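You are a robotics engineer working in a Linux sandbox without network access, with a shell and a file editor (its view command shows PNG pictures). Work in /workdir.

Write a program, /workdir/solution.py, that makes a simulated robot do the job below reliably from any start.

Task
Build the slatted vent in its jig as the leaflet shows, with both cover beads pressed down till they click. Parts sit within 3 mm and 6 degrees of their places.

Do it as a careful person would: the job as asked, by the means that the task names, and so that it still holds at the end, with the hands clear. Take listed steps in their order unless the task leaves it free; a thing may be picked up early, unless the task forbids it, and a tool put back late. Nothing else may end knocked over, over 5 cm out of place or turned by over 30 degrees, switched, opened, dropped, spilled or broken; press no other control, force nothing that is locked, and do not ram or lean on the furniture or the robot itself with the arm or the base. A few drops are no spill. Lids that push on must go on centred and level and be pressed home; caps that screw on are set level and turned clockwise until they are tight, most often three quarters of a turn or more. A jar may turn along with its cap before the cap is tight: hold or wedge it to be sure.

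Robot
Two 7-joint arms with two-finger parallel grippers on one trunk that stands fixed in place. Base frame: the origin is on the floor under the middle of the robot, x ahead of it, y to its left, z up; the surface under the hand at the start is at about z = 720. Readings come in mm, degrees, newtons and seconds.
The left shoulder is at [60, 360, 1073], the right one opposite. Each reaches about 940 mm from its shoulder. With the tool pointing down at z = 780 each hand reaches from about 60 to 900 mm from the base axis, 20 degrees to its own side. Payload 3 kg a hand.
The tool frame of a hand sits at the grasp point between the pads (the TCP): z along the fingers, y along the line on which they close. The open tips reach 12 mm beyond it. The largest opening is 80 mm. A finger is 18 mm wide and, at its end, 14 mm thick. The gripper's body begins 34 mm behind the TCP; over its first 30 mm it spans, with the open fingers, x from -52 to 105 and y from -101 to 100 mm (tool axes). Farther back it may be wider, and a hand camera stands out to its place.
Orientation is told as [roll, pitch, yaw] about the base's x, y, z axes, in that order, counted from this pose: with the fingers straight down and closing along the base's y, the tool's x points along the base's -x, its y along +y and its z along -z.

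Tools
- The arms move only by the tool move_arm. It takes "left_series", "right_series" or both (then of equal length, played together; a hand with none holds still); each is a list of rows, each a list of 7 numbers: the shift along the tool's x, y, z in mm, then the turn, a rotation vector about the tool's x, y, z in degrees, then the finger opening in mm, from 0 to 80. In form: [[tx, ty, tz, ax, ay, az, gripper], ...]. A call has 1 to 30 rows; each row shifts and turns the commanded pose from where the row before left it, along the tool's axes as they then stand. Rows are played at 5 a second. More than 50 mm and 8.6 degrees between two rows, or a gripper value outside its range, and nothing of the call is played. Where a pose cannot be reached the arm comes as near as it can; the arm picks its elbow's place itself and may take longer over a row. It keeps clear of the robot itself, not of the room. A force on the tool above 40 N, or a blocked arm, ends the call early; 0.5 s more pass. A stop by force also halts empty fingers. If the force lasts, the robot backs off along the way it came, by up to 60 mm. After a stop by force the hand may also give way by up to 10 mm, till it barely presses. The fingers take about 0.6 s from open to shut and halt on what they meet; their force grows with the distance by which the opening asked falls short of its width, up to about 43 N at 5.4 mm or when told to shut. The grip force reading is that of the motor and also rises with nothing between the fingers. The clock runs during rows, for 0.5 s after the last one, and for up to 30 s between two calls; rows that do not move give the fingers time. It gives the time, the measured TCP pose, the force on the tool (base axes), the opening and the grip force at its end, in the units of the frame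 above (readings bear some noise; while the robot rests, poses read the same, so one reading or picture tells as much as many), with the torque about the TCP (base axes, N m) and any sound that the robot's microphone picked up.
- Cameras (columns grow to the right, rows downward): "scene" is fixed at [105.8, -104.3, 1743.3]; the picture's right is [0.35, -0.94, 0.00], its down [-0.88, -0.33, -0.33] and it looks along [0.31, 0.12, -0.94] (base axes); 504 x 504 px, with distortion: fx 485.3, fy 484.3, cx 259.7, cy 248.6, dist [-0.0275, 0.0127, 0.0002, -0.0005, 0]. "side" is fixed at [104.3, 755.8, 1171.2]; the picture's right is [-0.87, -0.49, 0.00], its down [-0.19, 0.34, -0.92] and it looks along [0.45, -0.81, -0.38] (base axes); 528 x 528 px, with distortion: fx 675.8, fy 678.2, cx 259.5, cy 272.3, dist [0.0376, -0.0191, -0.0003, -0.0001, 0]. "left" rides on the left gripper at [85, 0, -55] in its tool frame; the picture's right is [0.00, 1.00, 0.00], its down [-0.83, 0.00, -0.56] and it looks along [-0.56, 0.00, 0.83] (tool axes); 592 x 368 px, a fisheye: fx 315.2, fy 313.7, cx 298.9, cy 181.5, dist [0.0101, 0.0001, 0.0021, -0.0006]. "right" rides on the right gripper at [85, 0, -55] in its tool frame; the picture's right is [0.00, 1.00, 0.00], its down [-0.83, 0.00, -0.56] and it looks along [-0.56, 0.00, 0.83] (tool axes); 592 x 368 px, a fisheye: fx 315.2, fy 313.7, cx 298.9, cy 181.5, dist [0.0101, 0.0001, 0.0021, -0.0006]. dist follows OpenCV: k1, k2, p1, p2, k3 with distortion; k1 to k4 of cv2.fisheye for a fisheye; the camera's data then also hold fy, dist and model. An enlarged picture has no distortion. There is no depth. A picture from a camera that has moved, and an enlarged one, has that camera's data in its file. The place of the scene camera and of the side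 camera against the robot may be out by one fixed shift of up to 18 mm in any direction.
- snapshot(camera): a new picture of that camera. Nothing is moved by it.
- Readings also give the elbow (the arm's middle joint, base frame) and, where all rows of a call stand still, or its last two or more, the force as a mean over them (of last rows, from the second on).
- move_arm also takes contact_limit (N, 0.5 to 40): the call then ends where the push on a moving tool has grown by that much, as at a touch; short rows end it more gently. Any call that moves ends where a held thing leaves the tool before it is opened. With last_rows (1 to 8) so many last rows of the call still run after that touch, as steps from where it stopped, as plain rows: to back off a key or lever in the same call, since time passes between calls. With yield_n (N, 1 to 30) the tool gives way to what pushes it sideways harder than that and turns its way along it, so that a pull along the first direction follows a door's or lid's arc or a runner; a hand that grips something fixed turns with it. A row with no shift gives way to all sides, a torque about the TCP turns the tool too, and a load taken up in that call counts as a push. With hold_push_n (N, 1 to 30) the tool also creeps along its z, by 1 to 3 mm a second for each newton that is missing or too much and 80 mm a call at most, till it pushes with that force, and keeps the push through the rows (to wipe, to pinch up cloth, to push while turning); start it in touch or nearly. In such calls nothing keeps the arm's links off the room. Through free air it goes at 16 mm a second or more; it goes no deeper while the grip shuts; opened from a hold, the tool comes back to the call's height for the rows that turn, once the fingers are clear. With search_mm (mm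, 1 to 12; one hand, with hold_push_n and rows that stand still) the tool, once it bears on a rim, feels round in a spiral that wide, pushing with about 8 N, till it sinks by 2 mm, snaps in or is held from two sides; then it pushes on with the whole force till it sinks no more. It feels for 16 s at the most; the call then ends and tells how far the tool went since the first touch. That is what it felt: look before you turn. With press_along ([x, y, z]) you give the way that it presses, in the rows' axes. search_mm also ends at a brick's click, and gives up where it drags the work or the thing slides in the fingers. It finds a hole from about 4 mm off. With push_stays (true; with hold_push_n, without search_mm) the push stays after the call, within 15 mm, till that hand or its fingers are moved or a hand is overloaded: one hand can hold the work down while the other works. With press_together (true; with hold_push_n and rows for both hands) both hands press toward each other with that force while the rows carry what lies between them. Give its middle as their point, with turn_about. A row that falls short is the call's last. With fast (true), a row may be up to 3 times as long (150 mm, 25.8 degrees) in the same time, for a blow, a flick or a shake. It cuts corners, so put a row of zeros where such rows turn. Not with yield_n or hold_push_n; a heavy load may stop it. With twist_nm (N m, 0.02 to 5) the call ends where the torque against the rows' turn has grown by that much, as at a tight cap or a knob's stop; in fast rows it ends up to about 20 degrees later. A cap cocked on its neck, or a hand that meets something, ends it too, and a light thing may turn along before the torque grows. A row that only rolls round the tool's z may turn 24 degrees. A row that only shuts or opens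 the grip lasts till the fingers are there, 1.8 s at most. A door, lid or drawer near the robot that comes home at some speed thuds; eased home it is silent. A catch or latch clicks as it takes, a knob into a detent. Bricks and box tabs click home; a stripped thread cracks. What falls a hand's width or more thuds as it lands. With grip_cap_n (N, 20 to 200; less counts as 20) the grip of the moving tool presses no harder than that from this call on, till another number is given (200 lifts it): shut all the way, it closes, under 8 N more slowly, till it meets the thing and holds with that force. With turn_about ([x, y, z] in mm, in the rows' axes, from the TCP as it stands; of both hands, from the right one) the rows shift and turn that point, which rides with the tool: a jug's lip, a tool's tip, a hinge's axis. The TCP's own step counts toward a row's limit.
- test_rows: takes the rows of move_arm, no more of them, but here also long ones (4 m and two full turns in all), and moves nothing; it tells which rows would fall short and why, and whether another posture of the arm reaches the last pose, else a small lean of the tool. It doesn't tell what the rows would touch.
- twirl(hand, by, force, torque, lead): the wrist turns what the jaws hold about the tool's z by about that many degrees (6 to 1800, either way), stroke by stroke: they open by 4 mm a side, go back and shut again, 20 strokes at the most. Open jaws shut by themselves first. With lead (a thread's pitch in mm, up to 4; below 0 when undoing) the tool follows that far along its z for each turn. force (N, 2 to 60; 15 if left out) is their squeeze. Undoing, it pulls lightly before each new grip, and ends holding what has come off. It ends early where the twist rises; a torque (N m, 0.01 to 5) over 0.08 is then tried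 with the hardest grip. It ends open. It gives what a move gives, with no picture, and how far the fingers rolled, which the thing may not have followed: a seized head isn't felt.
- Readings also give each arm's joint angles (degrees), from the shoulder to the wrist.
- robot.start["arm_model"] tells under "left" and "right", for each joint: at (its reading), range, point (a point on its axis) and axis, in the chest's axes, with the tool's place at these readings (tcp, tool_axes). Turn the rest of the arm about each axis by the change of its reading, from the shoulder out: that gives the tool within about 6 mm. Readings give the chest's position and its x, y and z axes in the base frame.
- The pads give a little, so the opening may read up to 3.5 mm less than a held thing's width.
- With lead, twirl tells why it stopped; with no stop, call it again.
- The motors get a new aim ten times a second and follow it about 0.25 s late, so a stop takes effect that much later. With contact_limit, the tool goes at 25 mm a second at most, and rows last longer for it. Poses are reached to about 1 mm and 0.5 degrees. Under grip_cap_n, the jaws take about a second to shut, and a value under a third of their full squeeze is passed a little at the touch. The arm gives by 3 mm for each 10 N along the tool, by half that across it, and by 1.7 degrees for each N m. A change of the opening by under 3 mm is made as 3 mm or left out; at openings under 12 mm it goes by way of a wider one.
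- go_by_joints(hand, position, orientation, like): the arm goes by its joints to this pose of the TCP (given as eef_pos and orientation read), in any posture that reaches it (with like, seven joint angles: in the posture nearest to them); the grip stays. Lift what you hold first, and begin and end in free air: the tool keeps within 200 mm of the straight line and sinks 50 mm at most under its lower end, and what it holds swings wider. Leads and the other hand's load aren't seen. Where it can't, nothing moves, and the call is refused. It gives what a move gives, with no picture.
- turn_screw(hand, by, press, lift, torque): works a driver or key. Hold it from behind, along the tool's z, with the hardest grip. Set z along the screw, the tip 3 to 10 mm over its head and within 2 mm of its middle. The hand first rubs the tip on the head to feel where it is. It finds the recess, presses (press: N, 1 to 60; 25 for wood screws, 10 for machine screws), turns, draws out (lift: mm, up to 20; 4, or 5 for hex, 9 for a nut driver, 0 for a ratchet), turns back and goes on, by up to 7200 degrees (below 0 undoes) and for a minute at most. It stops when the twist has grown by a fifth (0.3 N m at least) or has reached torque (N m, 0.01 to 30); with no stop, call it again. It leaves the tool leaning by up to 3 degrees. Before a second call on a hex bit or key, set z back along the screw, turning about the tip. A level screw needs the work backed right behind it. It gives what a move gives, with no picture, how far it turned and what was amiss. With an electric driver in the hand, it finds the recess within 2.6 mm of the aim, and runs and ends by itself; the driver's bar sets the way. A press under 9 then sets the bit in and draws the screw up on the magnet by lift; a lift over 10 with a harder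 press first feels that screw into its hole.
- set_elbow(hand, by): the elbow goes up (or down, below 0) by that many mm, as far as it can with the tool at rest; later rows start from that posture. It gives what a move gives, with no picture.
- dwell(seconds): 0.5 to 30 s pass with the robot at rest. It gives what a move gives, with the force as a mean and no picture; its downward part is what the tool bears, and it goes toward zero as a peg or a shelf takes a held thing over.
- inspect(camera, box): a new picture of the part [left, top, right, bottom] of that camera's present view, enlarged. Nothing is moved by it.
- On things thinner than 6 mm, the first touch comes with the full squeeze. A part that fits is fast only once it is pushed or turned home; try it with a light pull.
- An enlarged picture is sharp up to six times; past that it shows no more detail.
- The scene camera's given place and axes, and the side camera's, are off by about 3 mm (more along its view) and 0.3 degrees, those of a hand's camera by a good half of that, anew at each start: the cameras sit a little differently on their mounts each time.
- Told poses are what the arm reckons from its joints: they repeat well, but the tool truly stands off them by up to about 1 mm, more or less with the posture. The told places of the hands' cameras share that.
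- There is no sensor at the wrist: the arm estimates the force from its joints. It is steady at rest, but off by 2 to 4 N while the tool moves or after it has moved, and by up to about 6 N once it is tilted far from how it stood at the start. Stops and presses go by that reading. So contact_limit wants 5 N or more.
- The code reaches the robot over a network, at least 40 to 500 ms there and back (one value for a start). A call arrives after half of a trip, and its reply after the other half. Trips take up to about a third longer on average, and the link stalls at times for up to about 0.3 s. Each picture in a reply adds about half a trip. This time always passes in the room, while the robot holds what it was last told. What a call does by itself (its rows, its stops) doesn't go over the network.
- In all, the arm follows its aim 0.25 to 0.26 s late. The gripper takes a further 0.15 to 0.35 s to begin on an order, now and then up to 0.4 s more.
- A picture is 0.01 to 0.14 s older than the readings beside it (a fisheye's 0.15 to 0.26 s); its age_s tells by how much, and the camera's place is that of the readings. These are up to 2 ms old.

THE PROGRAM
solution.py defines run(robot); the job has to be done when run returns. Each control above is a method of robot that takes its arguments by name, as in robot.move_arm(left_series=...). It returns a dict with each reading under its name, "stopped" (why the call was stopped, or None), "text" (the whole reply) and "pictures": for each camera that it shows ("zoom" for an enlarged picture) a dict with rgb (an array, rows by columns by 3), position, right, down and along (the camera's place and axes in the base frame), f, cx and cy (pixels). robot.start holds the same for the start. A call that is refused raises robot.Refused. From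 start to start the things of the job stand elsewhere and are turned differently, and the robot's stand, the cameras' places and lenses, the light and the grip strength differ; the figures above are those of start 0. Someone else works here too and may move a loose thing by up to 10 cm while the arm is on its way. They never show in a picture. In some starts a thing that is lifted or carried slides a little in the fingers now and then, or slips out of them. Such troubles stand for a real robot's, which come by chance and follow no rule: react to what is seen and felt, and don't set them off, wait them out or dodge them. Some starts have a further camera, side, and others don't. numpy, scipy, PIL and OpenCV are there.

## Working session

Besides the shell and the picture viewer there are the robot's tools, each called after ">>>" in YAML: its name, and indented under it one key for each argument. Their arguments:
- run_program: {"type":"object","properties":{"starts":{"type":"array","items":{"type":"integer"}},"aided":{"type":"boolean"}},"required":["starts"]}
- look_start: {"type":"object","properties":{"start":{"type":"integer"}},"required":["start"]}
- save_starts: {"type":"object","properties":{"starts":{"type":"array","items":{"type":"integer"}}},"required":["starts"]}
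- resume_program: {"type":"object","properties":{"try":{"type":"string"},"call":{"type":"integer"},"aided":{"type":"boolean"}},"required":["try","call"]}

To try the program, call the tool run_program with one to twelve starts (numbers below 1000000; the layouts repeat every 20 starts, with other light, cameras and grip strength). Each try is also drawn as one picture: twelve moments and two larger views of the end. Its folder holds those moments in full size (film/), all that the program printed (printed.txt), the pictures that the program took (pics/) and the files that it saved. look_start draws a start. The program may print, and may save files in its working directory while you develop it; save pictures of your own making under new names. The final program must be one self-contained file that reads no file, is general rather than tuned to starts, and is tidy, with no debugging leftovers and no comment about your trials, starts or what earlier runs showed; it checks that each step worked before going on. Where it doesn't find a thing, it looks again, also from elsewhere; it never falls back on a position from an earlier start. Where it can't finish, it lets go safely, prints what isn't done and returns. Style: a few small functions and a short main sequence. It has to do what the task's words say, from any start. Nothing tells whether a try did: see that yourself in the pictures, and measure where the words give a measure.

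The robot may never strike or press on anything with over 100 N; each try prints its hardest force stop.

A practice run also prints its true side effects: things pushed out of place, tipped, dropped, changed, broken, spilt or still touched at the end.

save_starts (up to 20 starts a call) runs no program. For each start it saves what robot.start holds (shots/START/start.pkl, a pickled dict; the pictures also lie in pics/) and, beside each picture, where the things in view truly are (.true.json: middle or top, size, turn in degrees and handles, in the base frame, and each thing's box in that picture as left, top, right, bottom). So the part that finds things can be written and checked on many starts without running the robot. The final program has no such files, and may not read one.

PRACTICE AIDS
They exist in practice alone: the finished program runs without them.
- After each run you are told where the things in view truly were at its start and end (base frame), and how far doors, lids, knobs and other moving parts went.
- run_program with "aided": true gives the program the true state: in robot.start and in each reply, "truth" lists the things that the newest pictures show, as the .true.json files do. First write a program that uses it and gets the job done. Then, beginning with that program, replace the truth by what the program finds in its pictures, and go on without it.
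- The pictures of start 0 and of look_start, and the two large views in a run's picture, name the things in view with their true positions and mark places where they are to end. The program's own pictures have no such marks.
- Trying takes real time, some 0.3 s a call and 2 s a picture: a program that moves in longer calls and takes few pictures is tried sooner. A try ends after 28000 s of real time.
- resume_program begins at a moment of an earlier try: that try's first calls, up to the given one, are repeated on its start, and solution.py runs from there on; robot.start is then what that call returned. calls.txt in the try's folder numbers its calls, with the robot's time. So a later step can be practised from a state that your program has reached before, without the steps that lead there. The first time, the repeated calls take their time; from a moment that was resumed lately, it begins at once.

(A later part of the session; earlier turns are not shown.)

>>> run_program:
  starts: [621,623,625,627,629,632,634,636]

```text
start 621: the program ran to its end; ended at 440 s after 320 calls; force stops 0; side effects: none; picture: runs/055_start621/film.png
truly, at the start (base frame, mm): far vent stile middle [610.0, -10.0, 759.0], turned -90.0 degrees; dovetailed rail middle [453.0, -233.0, 755.0], turned -91.0 degrees; dovetailed rail middle [490.0, -411.0, 738.0], turned 89.0 degrees; vent slat middle [395.0, 225.0, 754.0], turned 0.0 degrees; vent slat middle [437.0, 225.0, 754.0], turned 0.0 degrees; vent slat middle [479.0, 225.0, 754.0], turned 0.0 degrees; vent slat middle [521.0, 225.0, 754.0], turned 0.0 degrees; vent slat middle [563.0, 225.0, 754.0], turned 0.0 degrees; vent slat middle [605.0, 225.0, 754.0], turned 0.0 degrees; walnut cover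 bead middle [490.0, -268.0, 753.0], turned 0.0 degrees; walnut cover bead middle [490.0, -315.0, 753.0], turned 0.0 degrees; buffing cloth middle [848.0, -414.0, 739.0], its own corners [[828.0, -262.0, 729.0], [837.0, -424.0, 721.0], [895.0, -523.0, 721.0], [774.0, -386.0, 721.0]], 27% lying open; vent leaflet middle [827.0, 57.0, 853.0], turned -92.0 degrees; vent kit board middle [510.0, -10.0, 734.0], turned -90.0 degrees
truly, at the end (base frame, mm): far vent stile middle [526.0, -11.0, 759.0], turned -90.0 degrees; dovetailed rail middle [451.0, -118.0, 755.0], turned -90.0 degrees; dovetailed rail middle [451.0, 97.0, 755.0], turned 90.0 degrees; vent slat middle [450.0, -26.0, 756.0], turned 90.0 degrees; vent slat middle [450.0, -56.0, 756.0], turned 90.0 degrees; vent slat middle [450.0, -86.0, 756.0], turned 90.0 degrees; vent slat middle [450.0, 34.0, 756.0], turned 90.0 degrees; vent slat middle [451.0, 4.0, 756.0], turned 90.0 degrees; vent slat middle [451.0, 64.0, 756.0], turned 90.0 degrees; walnut cover bead middle [526.0, -11.0, 778.0], turned 90.0 degrees; walnut cover bead middle [375.0, -10.0, 778.0], turned 90.0 degrees; folded orange t-shirt middle [520.0, 561.0, 749.0], turned -89.0 degrees; folded orange t-shirt middle [526.0, 553.0, 729.0], turned -91.0 degrees
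The vent is built.

start 623: the program ran to its end; ended at 530 s after 329 calls; force stops 0; side effects: none; picture: runs/055_start623/film.png
truly, at the start (base frame, mm): far vent stile middle [710.0, -10.0, 759.0], turned -90.0 degrees; dovetailed rail middle [527.0, -200.0, 755.0], turned -90.0 degrees; dovetailed rail middle [693.0, -200.0, 755.0], turned -90.0 degrees; vent slat middle [495.0, 225.0, 754.0], turned 0.0 degrees; vent slat middle [537.0, 225.0, 754.0], turned 0.0 degrees; vent slat middle [579.0, 225.0, 754.0], turned 0.0 degrees; vent slat middle [621.0, 225.0, 754.0], turned 0.0 degrees; vent slat middle [663.0, 225.0, 754.0], turned 0.0 degrees; vent slat middle [705.0, 225.0, 754.0], turned 0.0 degrees; walnut cover bead middle [590.0, -268.0, 753.0], turned 0.0 degrees; walnut cover bead middle [590.0, -315.0, 753.0], turned 0.0 degrees; near vent stile middle [475.0, -10.0, 759.0], turned -90.0 degrees; vent kit board middle [610.0, -10.0, 734.0], turned -90.0 degrees; folded orange t-shirt middle [620.0, 561.0, 749.0], turned -89.0 degrees; folded orange t-shirt middle [626.0, 553.0, 729.0], turned -91.0 degrees
truly, at the end (base frame, mm): far vent stile middle [626.0, -10.0, 759.0], turned -90.0 degrees; dovetailed rail middle [550.0, -118.0, 755.0], turned -90.0 degrees; dovetailed rail middle [551.0, 98.0, 755.0], turned -90.0 degrees; vent slat middle [551.0, 65.0, 756.0], turned 90.0 degrees; vent slat middle [551.0, 5.0, 756.0], turned 90.0 degrees; vent slat middle [551.0, 35.0, 756.0], turned 90.0 degrees; vent slat middle [551.0, -85.0, 756.0], turned 90.0 degrees; vent slat middle [550.0, -55.0, 756.0], turned 90.0 degrees; vent slat middle [550.0, -25.0, 756.0], turned 90.0 degrees; walnut cover bead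 middle [626.0, -10.0, 778.0], turned 90.0 degrees; walnut cover bead middle [475.0, -10.0, 778.0], turned 90.0 degrees; folded orange t-shirt middle [620.0, 561.0, 749.0], turned -89.0 degrees; folded orange t-shirt middle [626.0, 553.0, 729.0], turned -91.0 degrees
The vent is built.

start 625: the program ran to its end; ended at 459 s after 320 calls; force stops 0; side effects: none; picture: runs/055_start625/film.png
truly, at the start (base frame, mm): far vent stile middle [710.0, -10.0, 759.0], turned -90.0 degrees; dovetailed rail middle [497.0, -217.0, 755.0], turned 95.0 degrees; dovetailed rail middle [693.0, -200.0, 755.0], turned -90.0 degrees; vent slat middle [495.0, 225.0, 754.0], turned 0.0 degrees; vent slat middle [537.0, 225.0, 754.0], turned 0.0 degrees; vent slat middle [579.0, 225.0, 754.0], turned 0.0 degrees; vent slat middle [621.0, 225.0, 754.0], turned 0.0 degrees; vent slat middle [663.0, 225.0, 754.0], turned 0.0 degrees; vent slat middle [705.0, 225.0, 754.0], turned 0.0 degrees; walnut cover bead middle [590.0, -268.0, 753.0], turned 0.0 degrees; walnut cover bead middle [590.0, -315.0, 753.0], turned 0.0 degrees; near vent stile middle [475.0, -10.0, 759.0], turned -90.0 degrees; vent kit board middle [610.0, -10.0, 734.0], turned -90.0 degrees
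truly, at the end (base frame, mm): far vent stile middle [626.0, -10.0, 759.0], turned -90.0 degrees; dovetailed rail middle [550.0, -118.0, 755.0], turned 90.0 degrees; dovetailed rail middle [550.0, 98.0, 755.0], turned -90.0 degrees; vent slat middle [550.0, 5.0, 756.0], turned 90.0 degrees; vent slat middle [551.0, 35.0, 756.0], turned 90.0 degrees; vent slat middle [551.0, 65.0, 756.0], turned 90.0 degrees; vent slat middle [551.0, -85.0, 756.0], turned 90.0 degrees; vent slat middle [551.0, -25.0, 756.0], turned 90.0 degrees; vent slat middle [549.0, -55.0, 756.0], turned 90.0 degrees; walnut cover bead middle [626.0, -10.0, 778.0], turned 90.0 degrees; walnut cover bead middle [475.0, -9.0, 778.0], turned 90.0 degrees; folded orange t-shirt middle [620.0, 561.0, 749.0], turned -89.0 degrees; folded orange t-shirt middle [626.0, 553.0, 729.0], turned -91.0 degrees
The vent is built.

start 627: the program ran to its end; ended at 471 s after 335 calls; force stops 0; side effects: none; picture: runs/055_start627/film.png
truly, at the start (base frame, mm): far vent stile middle [660.0, 40.0, 759.0], turned -90.0 degrees; dovetailed rail middle [477.0, -150.0, 755.0], turned -90.0 degrees; dovetailed rail middle [643.0, -150.0, 755.0], turned -90.0 degrees; vent slat middle [445.0, 275.0, 754.0], turned 0.0 degrees; vent slat middle [487.0, 275.0, 754.0], turned 0.0 degrees; vent slat middle [529.0, 275.0, 754.0], turned 0.0 degrees; vent slat middle [571.0, 275.0, 754.0], turned 0.0 degrees; vent slat middle [613.0, 275.0, 754.0], turned 0.0 degrees; vent slat middle [655.0, 275.0, 754.0], turned 0.0 degrees; walnut cover bead middle [540.0, -218.0, 753.0], turned 0.0 degrees; walnut cover bead middle [540.0, -265.0, 753.0], turned 0.0 degrees; near vent stile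 middle [425.0, 40.0, 759.0], turned -90.0 degrees; vent kit board middle [560.0, 40.0, 734.0], turned -90.0 degrees; vent leaflet middle [869.0, 39.0, 853.0], turned -98.0 degrees
truly, at the end (base frame, mm): far vent stile middle [576.0, 39.0, 759.0], turned -90.0 degrees; dovetailed rail middle [501.0, -68.0, 755.0], turned -90.0 degrees; dovetailed rail middle [501.0, 148.0, 755.0], turned -90.0 degrees; vent slat middle [500.0, 84.0, 756.0], turned 90.0 degrees; vent slat middle [499.0, 54.0, 756.0], turned 90.0 degrees; vent slat middle [499.0, 114.0, 756.0], turned 90.0 degrees; vent slat middle [500.0, -36.0, 756.0], turned 90.0 degrees; vent slat middle [500.0, 24.0, 756.0], turned 90.0 degrees; vent slat middle [501.0, -6.0, 756.0], turned 90.0 degrees; walnut cover bead middle [576.0, 39.0, 778.0], turned 90.0 degrees; walnut cover bead middle [425.0, 40.0, 778.0], turned 90.0 degrees; folded orange t-shirt middle [570.0, 611.0, 749.0], turned -89.0 degrees; folded orange t-shirt middle [576.0, 603.0, 729.0], turned -91.0 degrees
The vent is built.

start 629: the program ran to its end; ended at 579 s after 367 calls; force stops 0; side effects: none; picture: runs/055_start629/film.png
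truly, at the start (base frame, mm): far vent stile middle [660.0, 90.0, 759.0], turned -90.0 degrees; dovetailed rail middle [550.0, -305.0, 738.0], turned -38.0 degrees; dovetailed rail middle [587.0, -119.0, 755.0], turned -91.0 degrees; vent slat middle [445.0, 325.0, 754.0], turned 0.0 degrees; vent slat middle [487.0, 325.0, 754.0], turned 0.0 degrees; vent slat middle [529.0, 325.0, 754.0], turned 0.0 degrees; vent slat middle [571.0, 325.0, 754.0], turned 0.0 degrees; vent slat middle [613.0, 325.0, 754.0], turned 0.0 degrees; vent slat middle [655.0, 325.0, 754.0], turned 0.0 degrees; walnut cover bead middle [540.0, -168.0, 753.0], turned 0.0 degrees; walnut cover bead middle [540.0, -215.0, 753.0], turned 0.0 degrees; vent kit board middle [560.0, 90.0, 734.0], turned -90.0 degrees; near vent stile middle [425.0, 90.0, 759.0], turned -90.0 degrees; folded orange t-shirt middle [570.0, 661.0, 749.0], turned -89.0 degrees; folded orange t-shirt middle [576.0, 653.0, 729.0], turned -91.0 degrees; vent leaflet middle [851.0, 182.0, 853.0], turned -87.0 degrees
truly, at the end (base frame, mm): far vent stile middle [576.0, 90.0, 759.0], turned -90.0 degrees; dovetailed rail middle [500.0, 198.0, 755.0], turned -90.0 degrees; dovetailed rail middle [500.0, -18.0, 755.0], turned -90.0 degrees; vent slat middle [500.0, 105.0, 756.0], turned 90.0 degrees; vent slat middle [499.0, 135.0, 756.0], turned 90.0 degrees; vent slat middle [499.0, 165.0, 756.0], turned 90.0 degrees; vent slat middle [501.0, 15.0, 756.0], turned 90.0 degrees; vent slat middle [499.0, 45.0, 756.0], turned 90.0 degrees; vent slat middle [501.0, 75.0, 756.0], turned 90.0 degrees; walnut cover bead middle [576.0, 90.0, 778.0], turned 90.0 degrees; walnut cover bead middle [425.0, 90.0, 778.0],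 turned 90.0 degrees; folded orange t-shirt middle [570.0, 661.0, 749.0], turned -89.0 degrees; folded orange t-shirt middle [576.0, 653.0, 729.0], turned -91.0 degrees
right arm stopped: stopped in row 3 (right hand): the held thing left the tool; the commanded pose is now the measured one
The vent is built.

start 632: the program ran to its end; ended at 558 s after 330 calls; force stops 0; side effects: none; picture: runs/055_start632/film.png
truly, at the start (base frame, mm): far vent stile middle [560.0, -10.0, 759.0], turned -90.0 degrees; dovetailed rail middle [377.0, -200.0, 755.0], turned -90.0 degrees; dovetailed rail middle [561.0, -199.0, 755.0], turned 81.0 degrees; vent slat middle [345.0, 225.0, 754.0], turned 0.0 degrees; vent slat middle [387.0, 225.0, 754.0], turned 0.0 degrees; vent slat middle [429.0, 225.0, 754.0], turned 0.0 degrees; vent slat middle [471.0, 225.0, 754.0], turned 0.0 degrees; vent slat middle [513.0, 225.0, 754.0], turned 0.0 degrees; vent slat middle [555.0, 225.0, 754.0], turned 0.0 degrees; walnut cover bead middle [440.0, -268.0, 753.0], turned 0.0 degrees; walnut cover bead middle [440.0, -315.0, 753.0], turned 0.0 degrees; vent kit board middle [460.0, -10.0, 734.0], turned -90.0 degrees; near vent stile middle [325.0, -10.0, 759.0], turned -90.0 degrees; vent leaflet middle [775.0, 73.0, 853.0], turned -91.0 degrees
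truly, at the end (base frame, mm): far vent stile middle [476.0, -10.0, 759.0], turned -90.0 degrees; dovetailed rail middle [400.0, -118.0, 755.0], turned 90.0 degrees; dovetailed rail middle [400.0, 98.0, 755.0], turned 90.0 degrees; vent slat middle [401.0, -86.0, 756.0], turned -90.0 degrees; vent slat middle [399.0, 34.0, 756.0], turned 90.0 degrees; vent slat middle [399.0, 64.0, 756.0], turned 90.0 degrees; vent slat middle [400.0, -56.0, 756.0], turned 90.0 degrees; vent slat middle [400.0, 4.0, 756.0], turned 90.0 degrees; vent slat middle [400.0, -26.0, 756.0], turned 90.0 degrees; walnut cover bead middle [476.0, -10.0, 778.0], turned 90.0 degrees; walnut cover bead middle [325.0, -11.0, 778.0], turned 90.0 degrees; folded orange t-shirt middle [470.0, 561.0, 749.0], turned -89.0 degrees; folded orange t-shirt middle [476.0, 553.0, 729.0], turned -91.0 degrees; orange t-shirt middle [775.0, 569.0, 763.0], its own corners (two of the hem, then the upper outer ends) [[684.0, 545.0, 723.0], [780.0, 580.0, 722.0], [687.0, 459.0, 729.0], [707.0, 626.0, 721.0]], the middle of its top edge [878.0, 537.0, 722.0], 12% lying open
The vent is built.

start 634: the program ran to its end; ended at 445 s after 328 calls; force stops 0; side effects: none; picture: runs/055_start634/film.png
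truly, at the start (base frame, mm): far vent stile middle [560.0, 90.0, 759.0], turned -90.0 degrees; dovetailed rail middle [347.0, -73.0, 755.0], turned 96.0 degrees; dovetailed rail middle [543.0, -100.0, 755.0], turned -90.0 degrees; vent slat middle [345.0, 325.0, 754.0], turned 0.0 degrees; vent slat middle [387.0, 325.0, 754.0], turned 0.0 degrees; vent slat middle [429.0, 325.0, 754.0], turned 0.0 degrees; vent slat middle [471.0, 325.0, 754.0], turned 0.0 degrees; vent slat middle [513.0, 325.0, 754.0], turned 0.0 degrees; vent slat middle [555.0, 325.0, 754.0], turned 0.0 degrees; walnut cover bead middle [440.0, -168.0, 753.0], turned 0.0 degrees; walnut cover bead middle [440.0, -215.0, 753.0], turned 0.0 degrees; near vent stile middle [325.0, 90.0, 759.0], turned -90.0 degrees; folded orange t-shirt middle [470.0, 661.0, 749.0], turned -89.0 degrees; vent kit board middle [460.0, 90.0, 734.0], turned -90.0 degrees; folded orange t-shirt middle [476.0, 653.0, 729.0], turned -91.0 degrees
truly, at the end (base frame, mm): far vent stile middle [476.0, 90.0, 759.0], turned -90.0 degrees; dovetailed rail middle [401.0, -18.0, 755.0], turned -90.0 degrees; dovetailed rail middle [401.0, 198.0, 755.0], turned -90.0 degrees; vent slat middle [401.0, 135.0, 756.0], turned -90.0 degrees; vent slat middle [401.0, 105.0, 756.0], turned 90.0 degrees; vent slat middle [401.0, 165.0, 756.0], turned 90.0 degrees; vent slat middle [400.0, 45.0, 756.0], turned 90.0 degrees; vent slat middle [400.0, 15.0, 756.0], turned 90.0 degrees; vent slat middle [401.0, 75.0, 756.0], turned 90.0 degrees; walnut cover bead middle [476.0, 90.0, 778.0], turned 90.0 degrees; walnut cover bead middle [325.0, 91.0, 778.0], turned 90.0 degrees; folded orange t-shirt middle [470.0, 661.0, 749.0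], turned -89.0 degrees; folded orange t-shirt middle [476.0, 653.0, 729.0], turned -91.0 degrees; orange t-shirt middle [775.0, 669.0, 763.0], its own corners (two of the hem, then the upper outer ends) [[684.0, 645.0, 723.0], [780.0, 680.0, 722.0], [687.0, 559.0, 729.0], [707.0, 726.0, 721.0]], the middle of its top edge [878.0, 637.0, 722.0], 12% lying open
The vent is built.

start 636: the program ran to its end; ended at 525 s after 327 calls; force stops 0; side effects: none; picture: runs/055_start636/film.png
truly, at the start (base frame, mm): far vent stile middle [610.0, -10.0, 759.0], turned -90.0 degrees; dovetailed rail middle [427.0, -200.0, 755.0], turned -90.0 degrees; dovetailed rail middle [593.0, -200.0, 755.0], turned -90.0 degrees; vent slat middle [395.0, 225.0, 754.0], turned 0.0 degrees; vent slat middle [437.0, 225.0, 754.0], turned 0.0 degrees; vent slat middle [479.0, 225.0, 754.0], turned 0.0 degrees; vent slat middle [521.0, 225.0, 754.0], turned 0.0 degrees; vent slat middle [563.0, 225.0, 754.0], turned 0.0 degrees; vent slat middle [605.0, 225.0, 754.0], turned 0.0 degrees; walnut cover bead middle [490.0, -268.0, 753.0], turned 0.0 degrees; walnut cover bead middle [490.0, -315.0, 753.0], turned 0.0 degrees; near vent stile middle [375.0, -10.0, 759.0], turned -90.0 degrees; vent kit board middle [510.0, -10.0, 734.0], turned -90.0 degrees; folded orange t-shirt middle [520.0, 561.0, 749.0], turned -89.0 degrees; folded orange t-shirt middle [526.0, 553.0, 729.0], turned -91.0 degrees; vent leaflet middle [821.0, -25.0, 853.0], turned -85.0 degrees
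truly, at the end (base frame, mm): far vent stile middle [526.0, -10.0, 759.0], turned -90.0 degrees; dovetailed rail middle [450.0, -118.0, 755.0], turned -90.0 degrees; dovetailed rail middle [451.0, 98.0, 755.0], turned -90.0 degrees; vent slat middle [450.0, 4.0, 756.0], turned 90.0 degrees; vent slat middle [450.0, 34.0, 756.0], turned 90.0 degrees; vent slat middle [451.0, 64.0, 756.0], turned 90.0 degrees; vent slat middle [449.0, -86.0, 756.0], turned 90.0 degrees; vent slat middle [450.0, -56.0, 756.0], turned 90.0 degrees; vent slat middle [450.0, -26.0, 756.0], turned 90.0 degrees; walnut cover bead middle [526.0, -10.0, 778.0], turned 90.0 degrees; walnut cover bead middle [375.0, -10.0, 778.0], turned 90.0 degrees; folded orange t-shirt middle [520.0, 561.0, 749.0], turned -89.0 degrees; folded orange t-shirt middle [526.0, 553.0, 729.0], turned -91.0 degrees
The vent is built.
```

```bash
cd /workdir; cmp solution.py runs/055_start636/solution.py && cmp solution.py runs/053_start600/solution.py && echo "same file"; grep -c "left the tool" runs/05[35]_*/printed.txt | grep -v ":0"; grep -hE "fingers|click|Not fitted" runs/05[35]_*/printed.txt | sort | uniq -c; grep -n "#" solution.py | grep -v -- "-----"
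```

```text
same file
runs/053_start600/printed.txt:1
runs/053_start604/printed.txt:2
runs/053_start608/printed.txt:1
runs/053_start611/printed.txt:1
runs/053_start617/printed.txt:1
runs/053_start619/printed.txt:2
runs/055_start629/printed.txt:1
      2 the fingers do not get down beside the rail
      1 the rail is not in the fingers
74:TABLE, BOARD, FRAME = 720, 17, 36          # the table's top; heights of the board and the frame
75:MOUTHS = np.arange(6) * 30 - 88.6          # where the slots open, along a stile
124:# hold: the TCP over the top face. rests: heights over the table at which the part may stand.
125:# way: how it goes in, as shifts along and across it and the heights of its two ends. A stile
126:# and a slat go in with one end first, slide up to that end's stop, and are then laid level.
127:# marks: edges that tell its top from its bottom when it lies on its side.
139:SLAT_FLANK = [line((-55, y), (55, y), z=z) for y, z in ((-3, 0), (3, 0), (3, -35))]    # long edges seen once it is in
520:Step = namedtuple("Step", "part seat entry supply")    # places in the jig's frame; supply is where to look first
```

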